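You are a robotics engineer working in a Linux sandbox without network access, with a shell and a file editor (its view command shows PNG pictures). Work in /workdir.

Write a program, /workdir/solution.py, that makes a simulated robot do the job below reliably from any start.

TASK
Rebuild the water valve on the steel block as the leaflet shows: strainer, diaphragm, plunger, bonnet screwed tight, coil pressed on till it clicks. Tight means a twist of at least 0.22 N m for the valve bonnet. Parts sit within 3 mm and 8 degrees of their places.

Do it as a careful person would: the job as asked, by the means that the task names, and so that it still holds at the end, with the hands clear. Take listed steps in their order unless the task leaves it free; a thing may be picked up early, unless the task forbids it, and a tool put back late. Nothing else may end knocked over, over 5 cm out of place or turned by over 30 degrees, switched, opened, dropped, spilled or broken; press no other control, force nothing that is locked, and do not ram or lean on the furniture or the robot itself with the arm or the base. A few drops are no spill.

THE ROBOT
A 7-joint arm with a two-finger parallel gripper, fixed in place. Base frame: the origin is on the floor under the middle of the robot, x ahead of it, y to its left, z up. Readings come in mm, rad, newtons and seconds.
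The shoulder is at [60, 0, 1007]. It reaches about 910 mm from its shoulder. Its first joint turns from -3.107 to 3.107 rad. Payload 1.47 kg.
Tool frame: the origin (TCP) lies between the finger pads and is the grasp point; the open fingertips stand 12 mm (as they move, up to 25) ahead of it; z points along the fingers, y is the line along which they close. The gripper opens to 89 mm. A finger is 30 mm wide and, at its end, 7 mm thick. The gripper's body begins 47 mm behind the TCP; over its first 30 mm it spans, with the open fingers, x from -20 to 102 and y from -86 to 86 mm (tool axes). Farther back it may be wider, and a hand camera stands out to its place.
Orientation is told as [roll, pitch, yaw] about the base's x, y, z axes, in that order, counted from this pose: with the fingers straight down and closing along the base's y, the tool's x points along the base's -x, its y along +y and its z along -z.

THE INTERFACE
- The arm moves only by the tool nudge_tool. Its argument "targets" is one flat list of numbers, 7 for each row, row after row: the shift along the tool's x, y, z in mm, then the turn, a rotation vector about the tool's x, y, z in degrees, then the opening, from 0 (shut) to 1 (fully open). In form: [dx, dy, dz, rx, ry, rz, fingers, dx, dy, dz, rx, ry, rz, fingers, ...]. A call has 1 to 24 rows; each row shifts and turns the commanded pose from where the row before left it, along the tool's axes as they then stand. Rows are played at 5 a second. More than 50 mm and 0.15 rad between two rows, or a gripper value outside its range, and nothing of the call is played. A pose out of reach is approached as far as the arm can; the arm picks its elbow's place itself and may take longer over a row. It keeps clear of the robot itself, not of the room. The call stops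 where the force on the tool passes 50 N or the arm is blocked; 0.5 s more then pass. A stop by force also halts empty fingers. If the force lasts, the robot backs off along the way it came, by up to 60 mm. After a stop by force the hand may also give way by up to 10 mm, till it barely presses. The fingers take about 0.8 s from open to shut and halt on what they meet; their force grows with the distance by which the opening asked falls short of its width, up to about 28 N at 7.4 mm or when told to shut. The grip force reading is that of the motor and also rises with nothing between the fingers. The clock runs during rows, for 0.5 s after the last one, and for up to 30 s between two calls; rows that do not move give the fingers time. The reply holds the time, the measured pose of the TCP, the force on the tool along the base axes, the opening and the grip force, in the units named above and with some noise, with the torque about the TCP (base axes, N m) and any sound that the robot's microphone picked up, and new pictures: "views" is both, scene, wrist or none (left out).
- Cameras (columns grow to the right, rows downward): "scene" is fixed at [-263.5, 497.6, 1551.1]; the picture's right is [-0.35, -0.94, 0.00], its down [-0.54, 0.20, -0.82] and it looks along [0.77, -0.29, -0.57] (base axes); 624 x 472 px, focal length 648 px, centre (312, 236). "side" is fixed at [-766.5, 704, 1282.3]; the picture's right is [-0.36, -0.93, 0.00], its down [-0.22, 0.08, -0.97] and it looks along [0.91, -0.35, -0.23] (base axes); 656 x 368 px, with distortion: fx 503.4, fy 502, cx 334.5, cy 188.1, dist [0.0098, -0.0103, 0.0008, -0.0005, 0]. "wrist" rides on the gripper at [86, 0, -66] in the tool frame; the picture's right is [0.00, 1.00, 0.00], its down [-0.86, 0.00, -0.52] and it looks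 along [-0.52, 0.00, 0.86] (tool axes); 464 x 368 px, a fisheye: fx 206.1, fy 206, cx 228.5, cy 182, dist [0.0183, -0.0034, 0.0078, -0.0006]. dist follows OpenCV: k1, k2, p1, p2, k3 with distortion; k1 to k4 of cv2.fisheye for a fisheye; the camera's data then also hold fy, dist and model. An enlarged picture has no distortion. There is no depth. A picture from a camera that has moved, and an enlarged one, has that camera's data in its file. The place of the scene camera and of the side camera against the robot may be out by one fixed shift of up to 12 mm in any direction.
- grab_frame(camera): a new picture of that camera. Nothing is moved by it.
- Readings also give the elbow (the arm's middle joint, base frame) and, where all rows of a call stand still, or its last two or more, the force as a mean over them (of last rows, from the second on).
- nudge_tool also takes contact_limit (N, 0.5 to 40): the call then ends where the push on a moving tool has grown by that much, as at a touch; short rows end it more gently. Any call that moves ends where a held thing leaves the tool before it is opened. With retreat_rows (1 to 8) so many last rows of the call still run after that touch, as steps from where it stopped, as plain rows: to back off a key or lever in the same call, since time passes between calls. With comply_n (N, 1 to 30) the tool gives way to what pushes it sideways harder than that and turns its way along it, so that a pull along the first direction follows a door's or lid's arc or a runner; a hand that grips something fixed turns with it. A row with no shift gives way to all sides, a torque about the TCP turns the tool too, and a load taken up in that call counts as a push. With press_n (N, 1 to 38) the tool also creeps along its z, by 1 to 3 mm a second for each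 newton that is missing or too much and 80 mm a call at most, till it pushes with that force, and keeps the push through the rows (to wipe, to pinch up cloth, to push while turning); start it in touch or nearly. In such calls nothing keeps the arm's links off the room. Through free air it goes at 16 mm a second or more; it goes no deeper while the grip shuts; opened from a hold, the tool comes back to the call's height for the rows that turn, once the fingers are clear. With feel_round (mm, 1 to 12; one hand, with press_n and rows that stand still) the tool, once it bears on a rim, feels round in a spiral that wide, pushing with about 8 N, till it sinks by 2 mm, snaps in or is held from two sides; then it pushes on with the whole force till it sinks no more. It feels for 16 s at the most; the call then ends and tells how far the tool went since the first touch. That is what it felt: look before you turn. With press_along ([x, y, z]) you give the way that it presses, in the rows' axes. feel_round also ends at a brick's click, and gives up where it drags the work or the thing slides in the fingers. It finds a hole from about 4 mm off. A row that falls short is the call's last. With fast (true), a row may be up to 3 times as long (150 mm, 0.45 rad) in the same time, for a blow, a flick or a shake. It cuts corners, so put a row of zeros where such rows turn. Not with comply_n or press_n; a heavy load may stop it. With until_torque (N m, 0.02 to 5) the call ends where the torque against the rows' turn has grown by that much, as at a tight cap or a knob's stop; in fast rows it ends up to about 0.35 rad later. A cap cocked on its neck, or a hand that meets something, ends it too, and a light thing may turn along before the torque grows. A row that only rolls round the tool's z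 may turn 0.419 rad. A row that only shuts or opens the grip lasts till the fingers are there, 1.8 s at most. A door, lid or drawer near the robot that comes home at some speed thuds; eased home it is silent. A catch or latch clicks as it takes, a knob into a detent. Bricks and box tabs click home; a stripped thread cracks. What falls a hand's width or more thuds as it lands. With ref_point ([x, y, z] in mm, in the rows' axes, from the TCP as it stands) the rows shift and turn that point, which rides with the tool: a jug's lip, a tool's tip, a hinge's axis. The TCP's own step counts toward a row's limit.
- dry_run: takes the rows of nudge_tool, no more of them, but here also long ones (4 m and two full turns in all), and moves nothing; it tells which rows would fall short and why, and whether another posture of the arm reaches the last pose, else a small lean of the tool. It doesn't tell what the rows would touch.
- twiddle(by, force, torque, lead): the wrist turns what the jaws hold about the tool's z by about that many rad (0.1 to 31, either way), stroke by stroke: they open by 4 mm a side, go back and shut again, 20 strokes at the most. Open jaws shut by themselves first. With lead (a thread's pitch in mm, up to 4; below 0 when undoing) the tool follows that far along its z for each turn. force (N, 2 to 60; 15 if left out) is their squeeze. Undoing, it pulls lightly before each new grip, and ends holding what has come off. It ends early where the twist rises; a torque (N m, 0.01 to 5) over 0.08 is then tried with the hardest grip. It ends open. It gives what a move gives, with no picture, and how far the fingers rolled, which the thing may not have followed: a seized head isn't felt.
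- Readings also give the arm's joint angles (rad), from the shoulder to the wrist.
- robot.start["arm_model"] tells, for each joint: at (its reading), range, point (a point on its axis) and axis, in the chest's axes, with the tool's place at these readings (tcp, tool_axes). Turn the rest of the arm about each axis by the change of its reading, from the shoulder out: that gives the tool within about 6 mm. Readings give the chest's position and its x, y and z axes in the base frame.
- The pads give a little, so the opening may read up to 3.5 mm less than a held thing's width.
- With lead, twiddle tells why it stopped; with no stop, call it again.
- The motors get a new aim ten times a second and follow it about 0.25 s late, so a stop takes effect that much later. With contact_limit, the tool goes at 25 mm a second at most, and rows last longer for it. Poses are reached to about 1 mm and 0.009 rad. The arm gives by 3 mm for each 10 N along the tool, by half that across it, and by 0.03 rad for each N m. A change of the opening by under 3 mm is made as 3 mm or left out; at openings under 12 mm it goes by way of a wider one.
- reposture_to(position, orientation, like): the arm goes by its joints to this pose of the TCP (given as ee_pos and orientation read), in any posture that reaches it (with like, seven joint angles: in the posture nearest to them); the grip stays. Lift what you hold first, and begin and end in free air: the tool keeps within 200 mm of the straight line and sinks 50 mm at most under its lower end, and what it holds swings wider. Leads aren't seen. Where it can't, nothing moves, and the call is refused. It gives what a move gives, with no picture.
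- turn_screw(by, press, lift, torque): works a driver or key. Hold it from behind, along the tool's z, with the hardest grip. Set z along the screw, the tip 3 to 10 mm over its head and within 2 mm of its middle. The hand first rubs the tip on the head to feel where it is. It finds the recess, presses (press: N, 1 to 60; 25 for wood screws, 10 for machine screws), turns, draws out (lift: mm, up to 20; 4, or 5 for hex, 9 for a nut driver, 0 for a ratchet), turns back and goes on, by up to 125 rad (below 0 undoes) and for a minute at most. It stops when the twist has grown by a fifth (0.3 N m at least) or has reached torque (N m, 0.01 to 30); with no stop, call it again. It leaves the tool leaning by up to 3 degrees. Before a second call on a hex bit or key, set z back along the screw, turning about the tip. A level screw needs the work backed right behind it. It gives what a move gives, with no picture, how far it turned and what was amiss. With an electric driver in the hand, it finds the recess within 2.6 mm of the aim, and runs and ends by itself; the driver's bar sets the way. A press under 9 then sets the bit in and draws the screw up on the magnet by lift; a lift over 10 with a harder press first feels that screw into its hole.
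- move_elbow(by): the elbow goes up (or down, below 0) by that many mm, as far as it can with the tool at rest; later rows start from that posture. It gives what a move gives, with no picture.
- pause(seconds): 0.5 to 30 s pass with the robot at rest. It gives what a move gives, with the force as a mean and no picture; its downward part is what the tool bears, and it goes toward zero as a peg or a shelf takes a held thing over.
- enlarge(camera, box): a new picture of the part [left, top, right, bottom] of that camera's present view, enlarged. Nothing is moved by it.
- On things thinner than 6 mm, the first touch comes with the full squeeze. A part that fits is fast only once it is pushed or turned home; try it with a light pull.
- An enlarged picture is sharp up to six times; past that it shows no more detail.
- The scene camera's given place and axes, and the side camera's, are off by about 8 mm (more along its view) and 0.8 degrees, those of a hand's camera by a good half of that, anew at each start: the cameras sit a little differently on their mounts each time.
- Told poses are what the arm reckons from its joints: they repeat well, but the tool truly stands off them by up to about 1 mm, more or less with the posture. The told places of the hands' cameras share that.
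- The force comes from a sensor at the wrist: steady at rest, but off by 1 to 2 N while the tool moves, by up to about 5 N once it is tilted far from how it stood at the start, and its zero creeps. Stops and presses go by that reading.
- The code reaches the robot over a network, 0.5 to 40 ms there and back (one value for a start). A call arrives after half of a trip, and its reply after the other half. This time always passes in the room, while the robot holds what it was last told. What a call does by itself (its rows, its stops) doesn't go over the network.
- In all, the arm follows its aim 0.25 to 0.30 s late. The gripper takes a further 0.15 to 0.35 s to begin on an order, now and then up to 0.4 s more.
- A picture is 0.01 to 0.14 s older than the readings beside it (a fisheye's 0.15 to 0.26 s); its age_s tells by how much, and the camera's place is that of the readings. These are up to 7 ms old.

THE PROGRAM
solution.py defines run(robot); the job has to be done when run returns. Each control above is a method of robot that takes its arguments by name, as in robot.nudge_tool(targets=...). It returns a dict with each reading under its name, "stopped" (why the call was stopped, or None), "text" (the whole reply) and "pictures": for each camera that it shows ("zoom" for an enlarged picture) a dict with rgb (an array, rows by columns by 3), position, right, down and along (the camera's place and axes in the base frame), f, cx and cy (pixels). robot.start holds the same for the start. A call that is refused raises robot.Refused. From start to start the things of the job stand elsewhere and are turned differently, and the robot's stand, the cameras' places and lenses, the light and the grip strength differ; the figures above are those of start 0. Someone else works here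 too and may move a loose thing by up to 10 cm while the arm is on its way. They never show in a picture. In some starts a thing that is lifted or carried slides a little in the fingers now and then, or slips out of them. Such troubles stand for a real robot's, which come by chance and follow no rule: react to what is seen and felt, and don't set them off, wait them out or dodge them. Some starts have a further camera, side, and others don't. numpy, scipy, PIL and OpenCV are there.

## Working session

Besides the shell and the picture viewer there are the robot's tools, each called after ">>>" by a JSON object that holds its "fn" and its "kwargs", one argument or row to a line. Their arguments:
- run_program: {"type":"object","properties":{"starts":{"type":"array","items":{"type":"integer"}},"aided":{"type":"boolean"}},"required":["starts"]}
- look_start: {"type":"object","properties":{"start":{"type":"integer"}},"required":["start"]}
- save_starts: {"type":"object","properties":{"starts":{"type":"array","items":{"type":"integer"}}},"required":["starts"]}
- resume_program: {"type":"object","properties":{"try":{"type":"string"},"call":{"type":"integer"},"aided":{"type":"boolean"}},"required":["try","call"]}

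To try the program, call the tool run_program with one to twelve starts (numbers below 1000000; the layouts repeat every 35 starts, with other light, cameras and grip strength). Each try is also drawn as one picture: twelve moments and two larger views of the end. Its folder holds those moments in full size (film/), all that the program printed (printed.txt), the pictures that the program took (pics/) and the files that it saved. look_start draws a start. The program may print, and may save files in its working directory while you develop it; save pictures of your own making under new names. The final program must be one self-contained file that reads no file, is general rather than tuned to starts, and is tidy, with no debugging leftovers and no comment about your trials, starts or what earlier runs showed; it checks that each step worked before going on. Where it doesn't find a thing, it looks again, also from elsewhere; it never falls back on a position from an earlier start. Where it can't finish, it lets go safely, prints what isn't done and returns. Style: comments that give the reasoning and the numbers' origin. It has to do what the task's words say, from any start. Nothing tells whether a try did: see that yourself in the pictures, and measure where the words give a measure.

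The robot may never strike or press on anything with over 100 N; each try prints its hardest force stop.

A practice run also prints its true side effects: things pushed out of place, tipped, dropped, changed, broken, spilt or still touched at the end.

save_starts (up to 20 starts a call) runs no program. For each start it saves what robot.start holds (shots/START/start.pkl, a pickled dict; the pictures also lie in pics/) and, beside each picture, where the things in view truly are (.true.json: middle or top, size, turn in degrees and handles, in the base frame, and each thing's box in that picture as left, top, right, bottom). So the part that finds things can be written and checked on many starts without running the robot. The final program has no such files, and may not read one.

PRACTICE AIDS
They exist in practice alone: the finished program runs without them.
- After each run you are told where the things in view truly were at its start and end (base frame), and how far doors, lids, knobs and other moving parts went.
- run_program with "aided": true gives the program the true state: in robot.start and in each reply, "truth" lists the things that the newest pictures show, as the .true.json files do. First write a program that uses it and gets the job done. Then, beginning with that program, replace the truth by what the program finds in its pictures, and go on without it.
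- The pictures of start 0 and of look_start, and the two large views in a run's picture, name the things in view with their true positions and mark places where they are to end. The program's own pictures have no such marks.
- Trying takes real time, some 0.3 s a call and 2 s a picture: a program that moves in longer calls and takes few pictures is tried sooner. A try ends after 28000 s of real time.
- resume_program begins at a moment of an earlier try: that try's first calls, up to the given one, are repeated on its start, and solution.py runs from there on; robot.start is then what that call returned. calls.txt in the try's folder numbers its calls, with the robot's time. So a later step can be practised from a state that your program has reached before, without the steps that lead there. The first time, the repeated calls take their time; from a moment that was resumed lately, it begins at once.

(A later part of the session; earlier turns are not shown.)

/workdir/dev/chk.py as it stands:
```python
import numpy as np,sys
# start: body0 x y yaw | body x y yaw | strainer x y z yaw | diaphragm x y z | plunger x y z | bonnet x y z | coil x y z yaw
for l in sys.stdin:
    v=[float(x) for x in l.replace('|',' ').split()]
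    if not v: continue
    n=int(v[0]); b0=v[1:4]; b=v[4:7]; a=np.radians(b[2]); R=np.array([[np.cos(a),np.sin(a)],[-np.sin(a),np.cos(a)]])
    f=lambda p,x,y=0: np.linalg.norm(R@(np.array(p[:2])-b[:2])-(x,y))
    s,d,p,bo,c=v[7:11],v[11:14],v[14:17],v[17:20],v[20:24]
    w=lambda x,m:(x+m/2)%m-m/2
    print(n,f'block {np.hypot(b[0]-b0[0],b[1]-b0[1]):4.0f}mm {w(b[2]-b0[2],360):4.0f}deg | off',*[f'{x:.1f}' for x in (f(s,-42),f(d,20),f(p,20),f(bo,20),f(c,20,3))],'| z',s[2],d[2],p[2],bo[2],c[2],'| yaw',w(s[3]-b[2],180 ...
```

View /workdir/v/a.png

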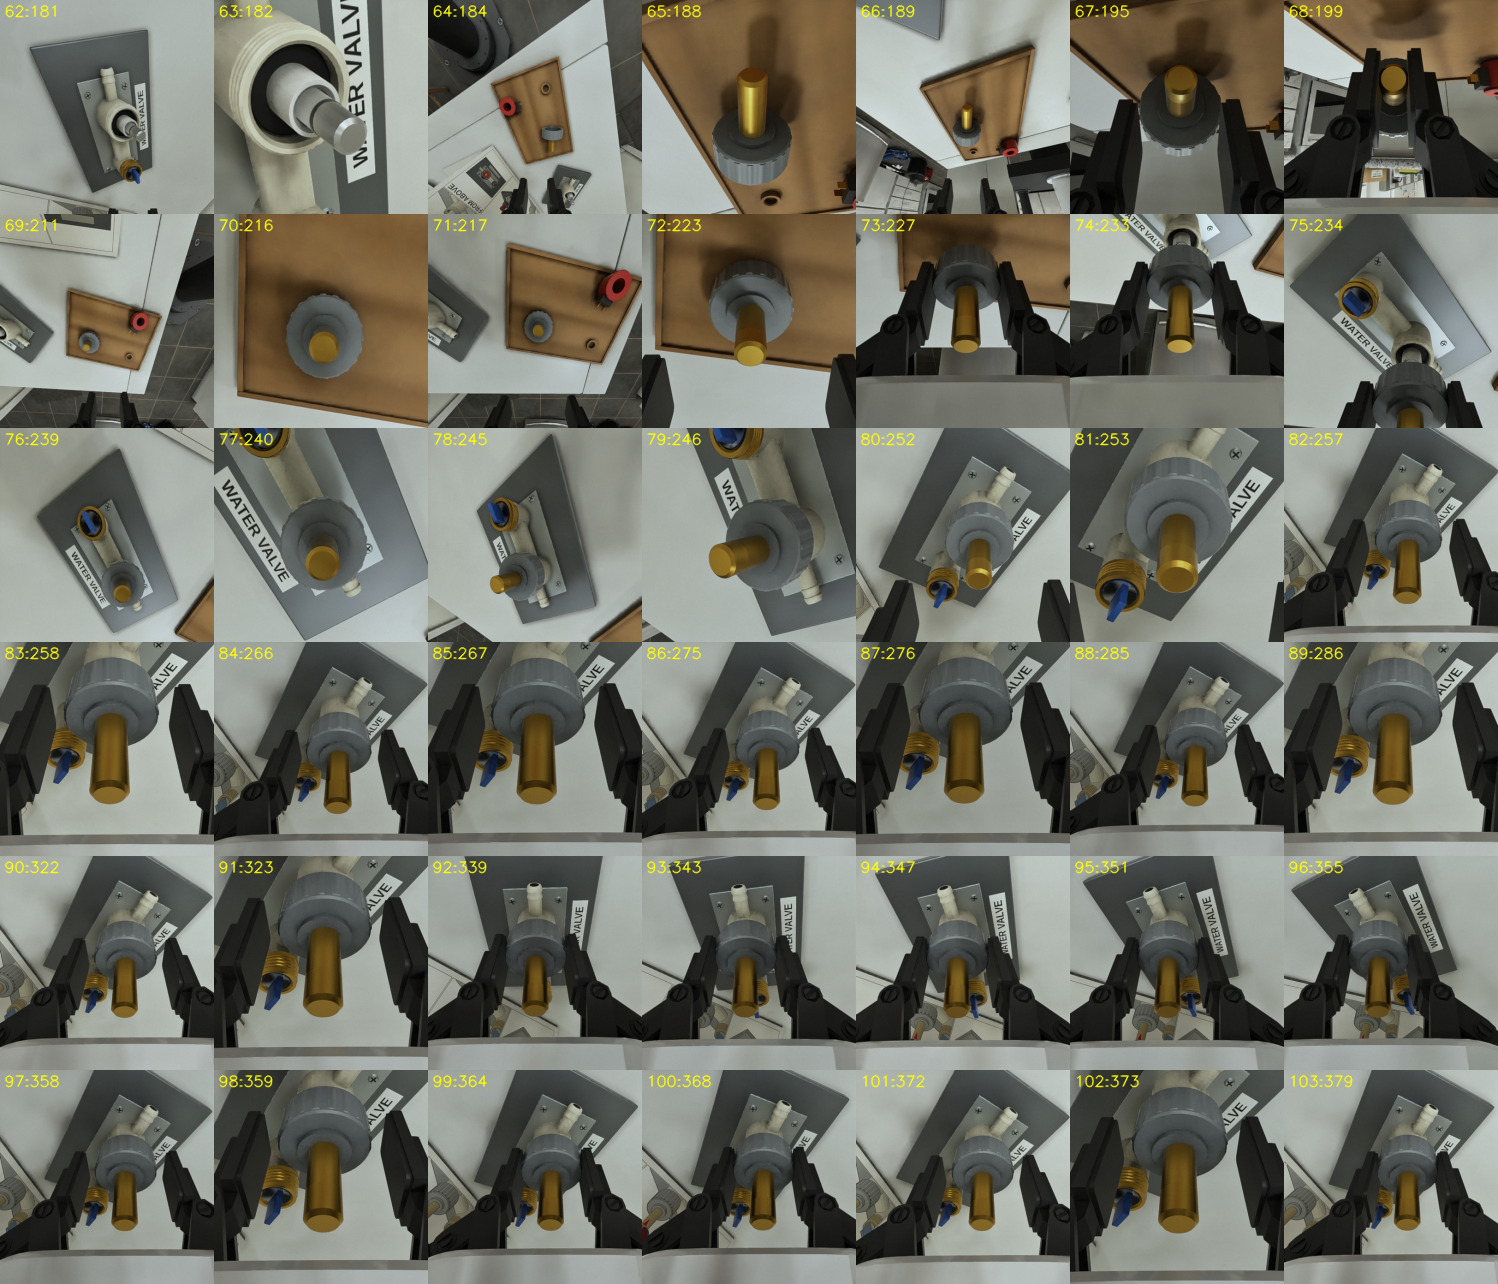

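>>> {"fn": "run_program", "kwargs": {
  "starts": [399,400,401,402,405,406,408,410,412,413,416,417]
}}

```text
start 399: the program ran to its end; ended at 525 s after 390 calls; force stops 0; side effects: none; picture: runs/076_start399/film.png
truly, at the start (base frame, mm): water valve body middle [634.0, 327.0, 778.0], turned 101.0 degrees; inlet strainer middle [501.0, 329.0, 771.0], turned -73.0 degrees; valve diaphragm middle [435.0, 312.0, 768.0], turned 168.0 degrees; valve plunger middle [355.0, 300.0, 772.0], turned -123.0 degrees; valve bonnet middle [490.0, 252.0, 786.0], turned -180.0 degrees; solenoid coil middle [405.0, 251.0, 772.0], turned -180.0 degrees; water valve leaflet middle [647.0, 59.0, 883.0], turned -173.0 degrees; carrot top middle [447.0, -168.0, 762.0], turned -150.0 degrees; lemon peel middle [485.0, -190.0, 763.0], turned 90.0 degrees; scrap saucer middle [460.0, -190.0, 760.0], turned 0.0 degrees; celery stub middle [448.0, -210.0, 762.0], turned -30.0 degrees; dish sponge middle [671.0, -182.0, 766.0]; valve parts board middle [445.0, 280.0, 757.0], turned -180.0 degrees
truly, at the end (base frame, mm): water valve body middle [631.0, 327.0, 778.0], turned 98.0 degrees; inlet strainer middle [637.0, 286.0, 805.0], turned -82.0 degrees; valve diaphragm middle [629.0, 347.0, 804.0], turned 163.0 degrees; valve plunger middle [629.0, 347.0, 821.0], turned -128.0 degrees; valve bonnet middle [629.0, 347.0, 821.0], turned 87.0 degrees; solenoid coil middle [626.0, 347.0, 830.0], turned 98.0 degrees; water valve leaflet middle [647.0, 59.0, 883.0], turned -173.0 degrees; valve parts board middle [445.0, 280.0, 757.0], turned 180.0 degrees; dish sponge middle [671.0, -182.0, 766.0]
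The valve is rebuilt.

start 400: the program ran to its end; ended at 590 s after 439 calls; force stops 0; side effects: none; picture: runs/076_start400/film.png
truly, at the start (base frame, mm): water valve body middle [629.0, 255.0, 778.0], turned 65.0 degrees; inlet strainer middle [466.0, 352.0, 771.0], turned -72.0 degrees; valve diaphragm middle [396.0, 331.0, 768.0], turned -74.0 degrees; valve plunger middle [335.0, 260.0, 772.0], turned -63.0 degrees; valve bonnet middle [457.0, 275.0, 781.0], turned -9.0 degrees; solenoid coil middle [342.0, 305.0, 772.0], turned -157.0 degrees; water valve leaflet middle [619.0, 32.0, 883.0], turned -179.0 degrees; carrot top middle [397.0, -168.0, 762.0], turned -150.0 degrees; lemon peel middle [435.0, -190.0, 763.0], turned 90.0 degrees; scrap saucer middle [410.0, -190.0, 760.0], turned 0.0 degrees; valve parts board middle [413.0, 316.0, 757.0], turned -166.0 degrees; celery stub middle [398.0, -210.0, 762.0], turned -30.0 degrees
truly, at the end (base frame, mm): water valve body middle [627.0, 255.0, 778.0], turned 62.0 degrees; inlet strainer middle [606.0, 218.0, 805.0], turned -118.0 degrees; valve diaphragm middle [636.0, 273.0, 804.0], turned -72.0 degrees; valve plunger middle [637.0, 273.0, 820.0], turned -62.0 degrees; valve bonnet middle [636.0, 273.0, 821.0], turned -1.0 degrees; solenoid coil middle [634.0, 275.0, 830.0], turned 62.0 degrees; water valve leaflet middle [619.0, 32.0, 883.0], turned -179.0 degrees; valve parts board middle [413.0, 316.0, 757.0], turned -166.0 degrees
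truly, parts that move: spray bottle trigger turns from 0 (shut) to 20 (open) degrees: -0 at the start, -0 to -0 on the way, -0 at the end
fit the bonnet: the move was stopped (stopped in row 19: the held thing left the tool; the commanded pose is now the measured one)
The valve is rebuilt.

start 401: the program ran to its end; ended at 564 s after 398 calls; force stops 0; side effects: none; picture: runs/076_start401/film.png
truly, at the start (base frame, mm): water valve body middle [650.0, 173.0, 778.0], turned 77.0 degrees; inlet strainer middle [445.0, 259.0, 763.0], turned 1.0 degrees; valve diaphragm middle [432.0, 212.0, 768.0], turned 180.0 degrees; valve plunger middle [395.0, 231.0, 772.0], turned 45.0 degrees; valve bonnet middle [477.0, 150.0, 786.0], turned 180.0 degrees; solenoid coil middle [354.0, 139.0, 772.0], turned 126.0 degrees; carrot top middle [447.0, -268.0, 762.0], turned -150.0 degrees; scrap saucer middle [460.0, -290.0, 760.0], turned 0.0 degrees; lemon peel middle [485.0, -290.0, 763.0], turned 90.0 degrees; celery stub middle [448.0, -310.0, 762.0], turned -30.0 degrees; water valve leaflet middle [662.0, -60.0, 883.0], turned 175.0 degrees; dish sponge middle [667.0, -286.0, 766.0]; dirty mug middle [630.0, -475.0, 813.0], turned 40.0 degrees
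truly, at the end (base frame, mm): water valve body middle [646.0, 173.0, 778.0], turned 70.0 degrees; inlet strainer middle [631.0, 134.0, 805.0], turned 70.0 degrees; valve diaphragm middle [653.0, 192.0, 803.0], turned 170.0 degrees; valve plunger middle [653.0, 192.0, 821.0], turned 34.0 degrees; valve bonnet middle [653.0, 192.0, 821.0], turned 28.0 degrees; solenoid coil middle [650.0, 193.0, 830.0], turned 70.0 degrees; water valve leaflet middle [662.0, -60.0, 883.0], turned 175.0 degrees; valve parts board middle [432.0, 178.0, 757.0], turned 180.0 degrees; dish sponge middle [667.0, -286.0, 766.0]; carrot top middle [447.0, -268.0, 762.0], turned -150.0 degrees; lemon peel middle [485.0, -290.0, 763.0], turned 90.0 degrees; scrap saucer middle [460.0, -290.0, 760.0], turned 0.0 degrees
The valve is rebuilt.

start 402: the program ran to its end; ended at 603 s after 469 calls; force stops 0; side effects: none; picture: runs/076_start402/film.png
truly, at the start (base frame, mm): water valve body middle [624.0, 241.0, 778.0], turned -125.0 degrees; inlet strainer middle [457.0, 314.0, 771.0], turned -180.0 degrees; valve diaphragm middle [395.0, 314.0, 768.0], turned -180.0 degrees; valve plunger middle [310.0, 335.0, 772.0], turned 180.0 degrees; valve bonnet middle [440.0, 252.0, 786.0], turned -180.0 degrees; solenoid coil middle [355.0, 251.0, 772.0], turned -180.0 degrees; valve parts board middle [395.0, 280.0, 757.0], turned -180.0 degrees; water valve leaflet middle [650.0, 14.0, 883.0], turned -179.0 degrees
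truly, at the end (base frame, mm): water valve body middle [618.0, 244.0, 778.0], turned -132.0 degrees; inlet strainer middle [647.0, 275.0, 805.0], turned -132.0 degrees; valve diaphragm middle [605.0, 229.0, 803.0], turned 169.0 degrees; valve plunger middle [605.0, 230.0, 820.0], turned 167.0 degrees; valve bonnet middle [605.0, 230.0, 821.0], turned 15.0 degrees; solenoid coil middle [607.0, 227.0, 830.0], turned -132.0 degrees; valve parts board middle [395.0, 280.0, 757.0], turned -180.0 degrees; water valve leaflet middle [650.0, 14.0, 883.0], turned -179.0 degrees
truly, parts that move: pizza box left lid wing turns from 90 (shut) to 0 (open) degrees: 0 at the start, 0 to 0 on the way, 0 at the end; pizza box lid flap turns from 90 (shut) to 0 (open) degrees: 0 at the start, 0 to 0 on the way, 0 at the end; pizza box lid turns from 90 (shut) to 0 (open) degrees: 0 at the start, 0 to 0 on the way, 0 at the end
The valve is rebuilt.

start 405: the program ran to its end; ended at 679 s after 492 calls; force stops 0; side effects: none; picture: runs/076_start405/film.png
truly, at the start (base frame, mm): water valve body middle [610.0, 270.0, 778.0], turned -122.0 degrees; inlet strainer middle [412.0, 331.0, 759.0], turned -10.0 degrees; valve diaphragm middle [382.0, 259.0, 768.0], turned -177.0 degrees; valve plunger middle [291.0, 265.0, 772.0], turned 47.0 degrees; valve bonnet middle [399.0, 195.0, 781.0], turned -101.0 degrees; solenoid coil middle [340.0, 185.0, 772.0], turned 52.0 degrees; carrot top middle [397.0, -218.0, 762.0], turned -150.0 degrees; lemon peel middle [435.0, -240.0, 763.0], turned 90.0 degrees; scrap saucer middle [410.0, -240.0, 760.0], turned 0.0 degrees; celery stub middle [398.0, -260.0, 762.0], turned -30.0 degrees; water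 valve leaflet middle [649.0, 8.0, 883.0], turned -175.0 degrees; dish sponge middle [699.0, -224.0, 766.0]; dirty mug middle [580.0, -425.0, 813.0], turned 40.0 degrees
truly, at the end (base frame, mm): water valve body middle [609.0, 270.0, 778.0], turned -124.0 degrees; inlet strainer middle [633.0, 305.0, 805.0], turned -124.0 degrees; valve diaphragm middle [598.0, 254.0, 804.0], turned 175.0 degrees; valve plunger middle [598.0, 254.0, 821.0], turned 42.0 degrees; valve bonnet middle [598.0, 254.0, 821.0], turned 112.0 degrees; solenoid coil middle [600.0, 252.0, 830.0], turned -124.0 degrees; valve parts board middle [384.0, 225.0, 757.0], turned -177.0 degrees; water valve leaflet middle [649.0, 8.0, 883.0], turned -175.0 degrees
truly, parts that move: pizza box lid flap turns from 90 (shut) to 0 (open) degrees: 0 at the start, 0 to 0 on the way, 0 at the end; pizza box left lid wing turns from 90 (shut) to 0 (open) degrees: 0 at the start, 0 to 0 on the way, 0 at the end
fit the bonnet: the bonnet is not as it was in the fingers
The valve is rebuilt.

start 406: the program ran to its end; ended at 849 s after 582 calls; force stops 0; side effects: none; picture: runs/076_start406/film.png
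truly, at the start (base frame, mm): water valve body middle [710.0, 150.0, 778.0], turned 71.0 degrees; inlet strainer middle [564.0, 202.0, 771.0], turned 172.0 degrees; valve diaphragm middle [476.0, 160.0, 768.0], turned 124.0 degrees; valve plunger middle [432.0, 189.0, 772.0], turned -117.0 degrees; valve bonnet middle [538.0, 143.0, 786.0], turned 172.0 degrees; solenoid coil middle [418.0, 148.0, 772.0], turned -178.0 degrees
truly, at the end (base frame, mm): water valve body middle [777.0, 104.0, 778.0], turned 68.0 degrees; inlet strainer middle [762.0, 65.0, 805.0], turned -111.0 degrees; valve diaphragm middle [784.0, 123.0, 804.0], turned -144.0 degrees; valve plunger middle [785.0, 123.0, 821.0], turned -150.0 degrees; valve bonnet middle [784.0, 123.0, 821.0], turned 95.0 degrees; solenoid coil middle [781.0, 124.0, 830.0], turned 68.0 degrees; valve parts board middle [497.0, 177.0, 757.0], turned 172.0 degrees; water valve leaflet middle [658.0, -131.0, 883.0], turned -179.0 degrees; dirty plate middle [765.0, 20.0, 516.0], turned 40.0 degrees
truly, parts that move: spray bottle trigger turns from 0 (shut) to 20 (open) degrees: -0 at the start, -0 to -0 on the way, -0 at the end; pizza box lid turns from 90 (shut) to 0 (open) degrees: 0 at the start, 0 to 0 on the way, 0 at the end; pizza box lid flap turns from 90 (shut) to 0 (open) degrees: 0 at the start, 0 to 0 on the way, 0 at the end; pizza box left lid wing turns from 90 (shut) to 0 (open) degrees: 0 at the start, 0 to 0 on the way, 0 at the end
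find the valve and the parts: the valve is not where it was
fit the coil: the move was stopped (stopped in row 20: the held thing left the tool; the commanded pose is now the measured one)
The valve is rebuilt.

start 408: the program ran to its end; ended at 527 s after 382 calls; force stops 0; side effects: none; picture: runs/076_start408/film.png
truly, at the start (base frame, mm): water valve body middle [635.0, 318.0, 778.0], turned -42.0 degrees; inlet strainer middle [459.0, 323.0, 771.0], turned 179.0 degrees; valve diaphragm middle [321.0, 343.0, 768.0], turned 130.0 degrees; valve plunger middle [310.0, 236.0, 772.0], turned 65.0 degrees; valve bonnet middle [440.0, 261.0, 786.0], turned 179.0 degrees; solenoid coil middle [355.0, 262.0, 772.0], turned 179.0 degrees; water valve leaflet middle [632.0, 53.0, 883.0], turned 178.0 degrees; valve parts board middle [396.0, 290.0, 757.0], turned 179.0 degrees; carrot top middle [397.0, -168.0, 762.0], turned -150.0 degrees; lemon peel middle [435.0, -190.0, 763.0], turned 90.0 degrees; scrap saucer middle [410.0, -190.0, 760.0], turned 0.0 degrees; dish sponge middle [629.0, -156.0, 766.0]; celery stub middle [398.0, -210.0, 762.0], turned -30.0 degrees
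truly, at the end (base frame, mm): water valve body middle [634.0, 318.0, 778.0], turned -46.0 degrees; inlet strainer middle [604.0, 348.0, 805.0], turned 134.0 degrees; valve diaphragm middle [647.0, 304.0, 803.0], turned 122.0 degrees; valve plunger middle [648.0, 304.0, 820.0], turned 57.0 degrees; valve bonnet middle [647.0, 304.0, 821.0], turned 36.0 degrees; solenoid coil middle [650.0, 306.0, 830.0], turned -47.0 degrees; water valve leaflet middle [632.0, 53.0, 883.0], turned 178.0 degrees; valve parts board middle [396.0, 290.0, 757.0], turned 179.0 degrees; dish sponge middle [629.0, -156.0, 766.0]; lower dishwasher rack middle [785.0, 50.0, 541.0], turned -90.0 degrees; carrot top middle [397.0, -168.0, 762.0], turned -150.0 degrees
truly, parts that move: pizza box left lid wing turns from 90 (shut) to 0 (open) degrees: 0 at the start, 0 to 0 on the way, 0 at the end; pizza box lid flap turns from 90 (shut) to 0 (open) degrees: 0 at the start, 0 to 0 on the way, 0 at the end; pizza box lid turns from 90 (shut) to 0 (open) degrees: 0 at the start, 0 to 0 on the way, 0 at the end; spray bottle trigger turns from 0 (shut) to 20 (open) degrees: -0 at the start, -0 to -0 on the way, -0 at the end
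The valve is rebuilt.

start 410: the program ran to its end; ended at 678 s after 503 calls; force stops 0; side effects: none; picture: runs/076_start410/film.png
truly, at the start (base frame, mm): water valve body middle [311.0, 561.0, 778.0], turned 74.0 degrees; inlet strainer middle [339.0, 407.0, 771.0], turned -96.0 degrees; valve diaphragm middle [333.0, 357.0, 768.0], turned -50.0 degrees; valve plunger middle [343.0, 314.0, 772.0], turned -32.0 degrees; valve bonnet middle [402.0, 363.0, 781.0], turned -137.0 degrees; solenoid coil middle [339.0, 262.0, 773.0], turned -126.0 degrees; valve parts board middle [366.0, 342.0, 757.0], turned -96.0 degrees; water valve leaflet middle [618.0, 525.0, 883.0], turned -86.0 degrees
truly, at the end (base frame, mm): water valve body middle [311.0, 560.0, 778.0], turned 72.0 degrees; inlet strainer middle [299.0, 520.0, 805.0], turned 73.0 degrees; valve diaphragm middle [317.0, 580.0, 804.0], turned -45.0 degrees; valve plunger middle [317.0, 580.0, 820.0], turned -22.0 degrees; valve bonnet middle [317.0, 579.0, 821.0], turned -18.0 degrees; solenoid coil middle [314.0, 580.0, 830.0], turned 72.0 degrees; valve parts board middle [366.0, 342.0, 757.0], turned -96.0 degrees; water valve leaflet middle [618.0, 525.0, 883.0], turned -86.0 degrees
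The valve is rebuilt.

start 412: the program ran to its end; ended at 622 s after 526 calls; force stops 0; side effects: none; picture: runs/076_start412/film.png
truly, at the start (base frame, mm): water valve body middle [669.0, 195.0, 778.0], turned -6.0 degrees; inlet strainer middle [507.0, 264.0, 771.0], turned -180.0 degrees; valve diaphragm middle [445.0, 264.0, 768.0], turned 180.0 degrees; valve plunger middle [335.0, 189.0, 764.0], turned 116.0 degrees; valve bonnet middle [490.0, 202.0, 786.0], turned 180.0 degrees; solenoid coil middle [411.0, 194.0, 772.0], turned -66.0 degrees; water valve leaflet middle [635.0, -16.0, 883.0], turned 175.0 degrees; valve parts board middle [445.0, 230.0, 757.0], turned -180.0 degrees; carrot top middle [447.0, -218.0, 762.0], turned -150.0 degrees; scrap saucer middle [460.0, -240.0, 760.0], turned 0.0 degrees; lemon peel middle [485.0, -240.0, 763.0], turned 90.0 degrees; celery stub middle [448.0, -260.0, 762.0], turned -30.0 degrees
truly, at the end (base frame, mm): water valve body middle [665.0, 199.0, 778.0], turned -15.0 degrees; inlet strainer middle [625.0, 209.0, 805.0], turned 165.0 degrees; valve diaphragm middle [685.0, 193.0, 804.0], turned 165.0 degrees; valve plunger middle [685.0, 194.0, 821.0], turned 100.0 degrees; valve bonnet middle [685.0, 193.0, 821.0], turned 51.0 degrees; solenoid coil middle [685.0, 196.0, 830.0], turned -15.0 degrees; water valve leaflet middle [635.0, -16.0, 883.0], turned 175.0 degrees; valve parts board middle [445.0, 230.0, 757.0], turned -180.0 degrees
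truly, parts that move: pizza box left lid wing turns from 90 (shut) to 0 (open) degrees: 0 at the start, 0 to 0 on the way, 0 at the end; pizza box lid flap turns from 90 (shut) to 0 (open) degrees: 0 at the start, 0 to 0 on the way, 0 at the end; pizza box lid turns from 90 (shut) to 0 (open) degrees: 0 at the start, 0 to 0 on the way, 0 at the end; spray bottle trigger turns from 0 (shut) to 20 (open) degrees: -0 at the start, -0 to -0 on the way, -0 at the end
The valve is rebuilt.

start 413: the program ran to its end; ended at 609 s after 439 calls; force stops 0; side effects: none; picture: runs/076_start413/film.png
truly, at the start (base frame, mm): water valve body middle [691.0, 311.0, 778.0], turned -82.0 degrees; inlet strainer middle [475.0, 149.0, 759.0], turned 20.0 degrees; valve diaphragm middle [531.0, 306.0, 768.0], turned -99.0 degrees; valve plunger middle [403.0, 312.0, 772.0], turned -158.0 degrees; valve bonnet middle [533.0, 250.0, 786.0], turned -178.0 degrees; solenoid coil middle [470.0, 296.0, 772.0], turned 62.0 degrees; valve parts board middle [487.0, 277.0, 757.0], turned -178.0 degrees
truly, at the end (base frame, mm): water valve body middle [688.0, 312.0, 778.0], turned -85.0 degrees; inlet strainer middle [684.0, 354.0, 805.0], turned -86.0 degrees; valve diaphragm middle [690.0, 292.0, 804.0], turned -105.0 degrees; valve plunger middle [690.0, 293.0, 821.0], turned -164.0 degrees; valve bonnet middle [690.0, 292.0, 821.0], turned 88.0 degrees; solenoid coil middle [693.0, 292.0, 830.0], turned -85.0 degrees; water valve leaflet middle [704.0, 38.0, 883.0], turned -179.0 degrees; valve parts board middle [487.0, 277.0, 757.0], turned -178.0 degrees; carrot top middle [497.0, -168.0, 762.0], turned -150.0 degrees; lemon peel middle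 [535.0, -190.0, 763.0], turned 90.0 degrees; scrap saucer middle [510.0, -190.0, 760.0], turned 0.0 degrees
truly, parts that move: pizza box lid flap turns from 90 (shut) to 0 (open) degrees: 0 at the start, 0 to 0 on the way, 0 at the end
The valve is rebuilt.

start 416: the program ran to its end; ended at 635 s after 500 calls; force stops 0; side effects: none; picture: runs/076_start416/film.png
truly, at the start (base frame, mm): water valve body middle [463.0, 362.0, 778.0], turned -79.0 degrees; inlet strainer middle [465.0, 212.0, 771.0], turned -90.0 degrees; valve diaphragm middle [450.0, 159.0, 768.0], turned 13.0 degrees; valve plunger middle [509.0, 72.0, 772.0], turned 19.0 degrees; valve bonnet middle [527.0, 195.0, 786.0], turned -90.0 degrees; solenoid coil middle [528.0, 110.0, 772.0], turned -90.0 degrees
truly, at the end (base frame, mm): water valve body middle [459.0, 362.0, 778.0], turned -83.0 degrees; inlet strainer middle [454.0, 404.0, 805.0], turned -83.0 degrees; valve diaphragm middle [461.0, 342.0, 804.0], turned 11.0 degrees; valve plunger middle [461.0, 341.0, 821.0], turned 16.0 degrees; valve bonnet middle [461.0, 342.0, 821.0], turned -171.0 degrees; solenoid coil middle [464.0, 342.0, 830.0], turned -83.0 degrees; valve parts board middle [499.0, 150.0, 757.0], turned -90.0 degrees; water valve leaflet middle [712.0, 431.0, 883.0], turned -98.0 degrees
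truly, parts that move: pizza box lid flap turns from 90 (shut) to 0 (open) degrees: 0 at the start, 0 to 0 on the way, 0 at the end
fit the plunger: the move was stopped (stopped in row 4: the held thing left the tool; the commanded pose is now the measured one)
fit the coil: the coil is not where it was
press the coil home: the move was stopped (stopped in row 3: the held thing left the tool; the commanded pose is now the measured one)
The valve is rebuilt.

start 417: the program ran to its end; ended at 623 s after 506 calls; force stops 0; side effects: none; picture: runs/076_start417/film.png
truly, at the start (base frame, mm): water valve body middle [651.0, 178.0, 778.0], turned 180.0 degrees; inlet strainer middle [414.0, 78.0, 759.0], turned -4.0 degrees; valve diaphragm middle [482.0, 233.0, 768.0], turned 119.0 degrees; valve plunger middle [394.0, 241.0, 772.0], turned 167.0 degrees; valve bonnet middle [495.0, 161.0, 786.0], turned -179.0 degrees; solenoid coil middle [440.0, 178.0, 772.0], turned -9.0 degrees; valve parts board middle [449.0, 188.0, 757.0], turned -179.0 degrees
truly, at the end (base frame, mm): water valve body middle [649.0, 179.0, 778.0], turned 175.0 degrees; inlet strainer middle [691.0, 175.0, 805.0], turned -4.0 degrees; valve diaphragm middle [629.0, 180.0, 804.0], turned 111.0 degrees; valve plunger middle [629.0, 181.0, 821.0], turned 162.0 degrees; valve bonnet middle [629.0, 180.0, 821.0], turned 44.0 degrees; solenoid coil middle [628.0, 177.0, 830.0], turned 175.0 degrees; valve parts board middle [449.0, 188.0, 757.0], turned -179.0 degrees; water valve leaflet middle [631.0, -76.0, 883.0], turned -176.0 degrees
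The valve is rebuilt.
```

```bash
cd /workdir/dev; python3 chk.py <<'E'
399 634 327 101 | 631 327 98 | 637 286 805 -82 | 629 347 804 | 629 347 821 | 629 347 821 | 626 347 830 98
400 629 255 65 | 627 255 62 | 606 218 805 -118 | 636 273 804 | 637 273 820 | 636 273 821 | 634 275 830 62
401 650 173 77 | 646 173 70 | 631 134 805 70 | 653 192 803 | 653 192 821 | 653 192 821 | 650 193 830 70
402 624 241 -125 | 618 244 -132 | 647 275 805 -132 | 605 229 803 | 605 230 820 | 605 230 821 | 607 227 830 -132
405 610 270 -122 | 609 270 -124 | 633 305 805 -124 | 598 254 804 | 598 254 821 | 598 254 821 | 600 252 830 -124
406 710 150 71 | 777 104 68 | 762 65 805 -111 | 784 123 804 | 785 123 821 | 784 123 821 | 781 124 830 68
408 635 318 -42 | 634 318 -46 | 604 348 805 134 | 647 304 803 | 648 304 820 | 647 304 821 | 650 306 830 -47
410 311 561 74 | 311 560 72 | 299 520 805 73 | 317 580 804 | 317 580 820 | 317 579 821 | 314 580 830 72
412 669 195 -6 | 665 199 -15 | 625 209 805 165 | 685 193 804 | 685 194 821 | 685 193 821 | 685 196 830 -15
413 691 311 -82 | 688 312 -85 | 684 354 805 -86 | 690 292 804 | 690 293 821 | 690 292 821 | 693 292 830 -85
416 463 362 -79 | 459 362 -83 | 454 404 805 -83 | 461 342 804 | 461 341 821 | 461 342 821 | 464 342 830 -83
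417 651 178 180 | 649 179 175 | 691 175 805 -4 | 629 180 804 | 629 181 821 | 629 180 821 | 628 177 830 175
E
cd /workdir/runs; echo "tries with a part leaving the fingers while fitting:"; grep -l "^fit.*left the tool" 07[456]_*/printed.txt | wc -l;  grep -h "^fit.*left the tool" 07[456]_*/printed.txt | wc -l; echo; grep -H -v "The valve is rebuilt" 07[456]_*/printed.txt | cut -c1-120; cmp /workdir/solution.py 076_start405/solution.py && echo "solution.py is the tested file"; cd /workdir; python3 -m pyflakes solution.py; grep -n -E "open\(|pickle|truth|import os|print\(" solution.py
```

```text
399 block    3mm   -3deg | off 0.6 0.8 0.8 0.8 1.0 | z 805.0 804.0 821.0 821.0 830.0 | yaw 0.0 0.0
400 block    2mm   -3deg | off 1.3 0.5 0.7 0.5 1.0 | z 805.0 804.0 820.0 821.0 830.0 | yaw 0.0 0.0
401 block    4mm   -7deg | off 0.8 0.3 0.3 0.3 0.2 | z 805.0 803.0 821.0 821.0 830.0 | yaw 0.0 0.0
402 block    7mm   -7deg | off 0.9 0.4 0.9 0.9 0.2 | z 805.0 803.0 820.0 821.0 830.0 | yaw 0.0 0.0
405 block    1mm   -2deg | off 0.5 0.6 0.6 0.6 0.4 | z 805.0 804.0 821.0 821.0 830.0 | yaw 0.0 0.0
406 block   81mm   -3deg | off 0.7 0.7 0.7 0.7 0.8 | z 805.0 804.0 821.0 821.0 830.0 | yaw 1.0 0.0
408 block    1mm   -4deg | off 0.9 1.0 0.4 1.0 0.3 | z 805.0 803.0 820.0 821.0 830.0 | yaw 0.0 -1.0
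410 block    1mm   -2deg | off 1.0 1.0 1.0 0.2 0.3 | z 805.0 804.0 820.0 821.0 830.0 | yaw 1.0 0.0
412 block    6mm   -9deg | off 1.0 1.1 0.7 1.1 0.7 | z 805.0 804.0 821.0 821.0 830.0 | yaw 0.0 0.0
413 block    3mm   -3deg | off 0.4 0.3 1.0 0.3 0.4 | z 805.0 804.0 821.0 821.0 830.0 | yaw -1.0 0.0
416 block    4mm   -4deg | off 0.3 0.5 1.2 0.5 0.7 | z 805.0 804.0 821.0 821.0 830.0 | yaw 0.0 0.0
417 block    2mm   -5deg | off 0.4 0.7 0.3 0.7 1.1 | z 805.0 804.0 821.0 821.0 830.0 | yaw 1.0 0.0
tries with a part leaving the fingers while fitting:
9
16

074_start369/printed.txt:fit the strainer: the strainer is not where it was
074_start374/printed.txt:fit the strainer: the move was stopped (stopped in row 4: the held thing left the tool; the com
074_start374/printed.txt:fit the strainer: the strainer is not where it was
074_start376/printed.txt:fit the coil: the coil does not sit right
074_start383/printed.txt:fit the bonnet: the bonnet is not as it was in the fingers
074_start383/printed.txt:fit the bonnet: the move was stopped (stopped in row 5: the held thing left the tool; the comma
074_start383/printed.txt:fit the coil: the move was stopped (stopped in row 7: the held thing left the tool; the command
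074_start383/printed.txt:press the coil home: the move was stopped (stopped in row 2: the held thing left the tool; the 
074_start384/printed.txt:fit the strainer: the strainer is not where it was
074_start384/printed.txt:fit the strainer: the move was stopped (stopped in row 4: the held thing left the tool; the com
074_start384/printed.txt:fit the plunger: the move was stopped (stopped in row 10: the held thing left the tool; the com
074_start384/printed.txt:fit the bonnet: the move was stopped (stopped in row 5: the held thing left the tool; the comma
074_start387/printed.txt:fit the diaphragm: the move was stopped (stopped in row 4: the held thing left the tool; the co
074_start387/printed.txt:fit the coil: the move was stopped (stopped in row 10: the held thing left the tool; the comman
074_start387/printed.txt:fit the coil: the move was stopped (stopped in row 8: the held thing left the tool; the command
075_start385/printed.txt:fit the coil: the coil does not sit right
075_start389/printed.txt:fit the strainer: the move was stopped (stopped in row 8: the held thing left the tool; the com
075_start389/printed.txt:fit the strainer: the strainer is not where it was
075_start389/printed.txt:fit the strainer: the strainer does not go in
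075_start389/printed.txt:fit the plunger: the move was stopped (stopped in row 11: the held thing left the tool; the com
075_start391/printed.txt:fit the diaphragm: the diaphragm is not as it was in the fingers
075_start395/printed.txt:fit the coil: the coil is not where it was
075_start398/printed.txt:fit the diaphragm: the move was stopped (stopped in row 4: the held thing left the tool; the co
075_start398/printed.txt:fit the coil: the move was stopped (stopped in row 4: the held thing left the tool; the command
076_start400/printed.txt:fit the bonnet: the move was stopped (stopped in row 19: the held thing left the tool; the comm
076_start405/printed.txt:fit the bonnet: the bonnet is not as it was in the fingers
076_start406/printed.txt:find the valve and the parts: the valve is not where it was
076_start406/printed.txt:fit the coil: the move was stopped (stopped in row 20: the held thing left the tool; the comman
076_start416/printed.txt:fit the plunger: the move was stopped (stopped in row 4: the held thing left the tool; the comm
076_start416/printed.txt:fit the coil: the coil is not where it was
076_start416/printed.txt:press the coil home: the move was stopped (stopped in row 3: the held thing left the tool; the 
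solution.py is the tested file
2208:                    print(f"{name}: {trouble}")
2228:        print("The valve is rebuilt.")
2231:        print(f"Stopped: {reason}. Not done: {', '.join(name for name, _ in job.to_do)}.")
python3.13: No module named pyflakes
```

View /workdir/runs/076_start406/film.png

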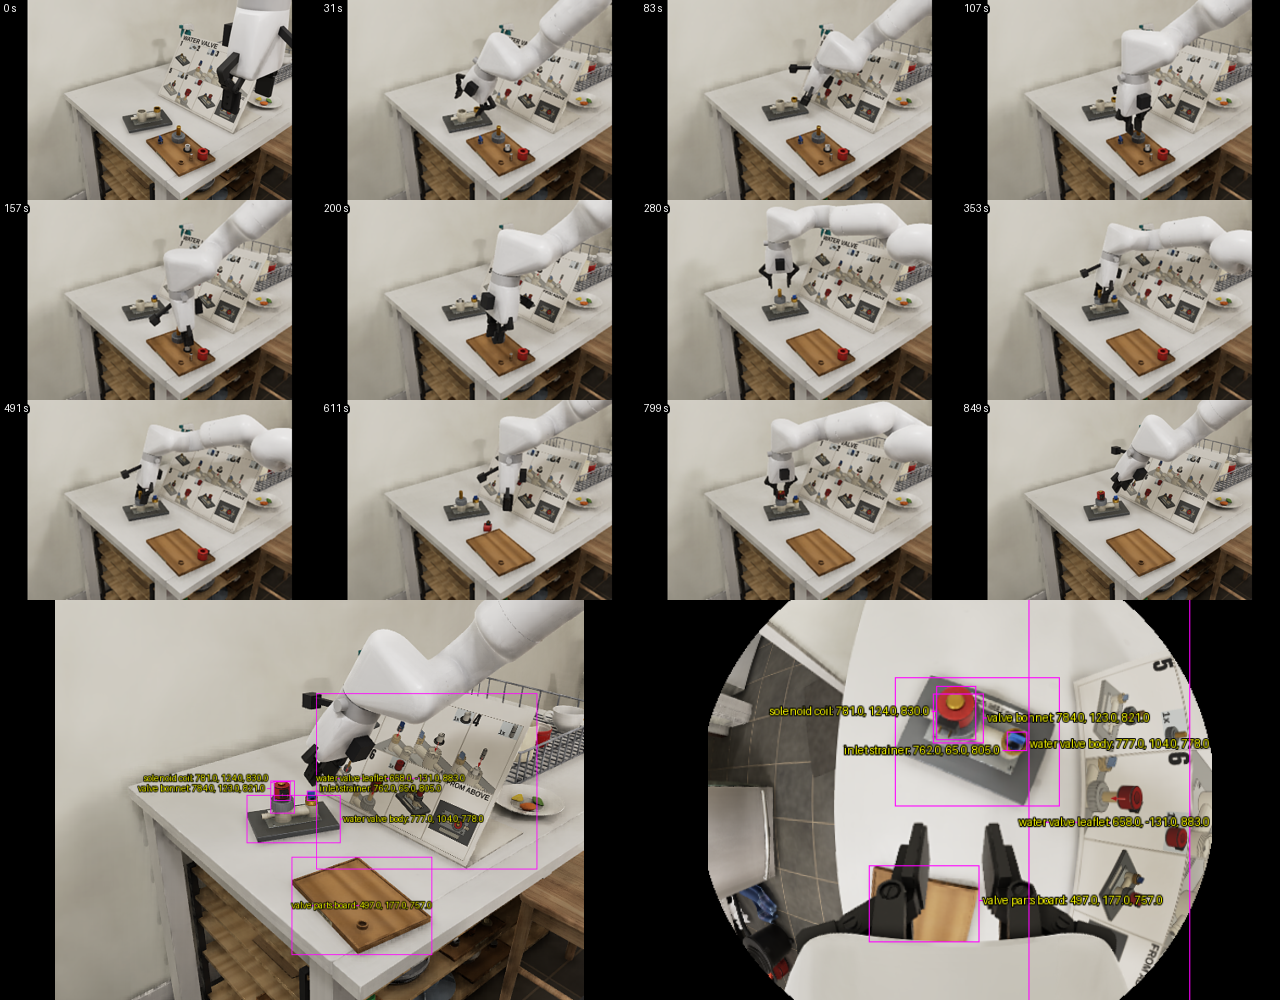

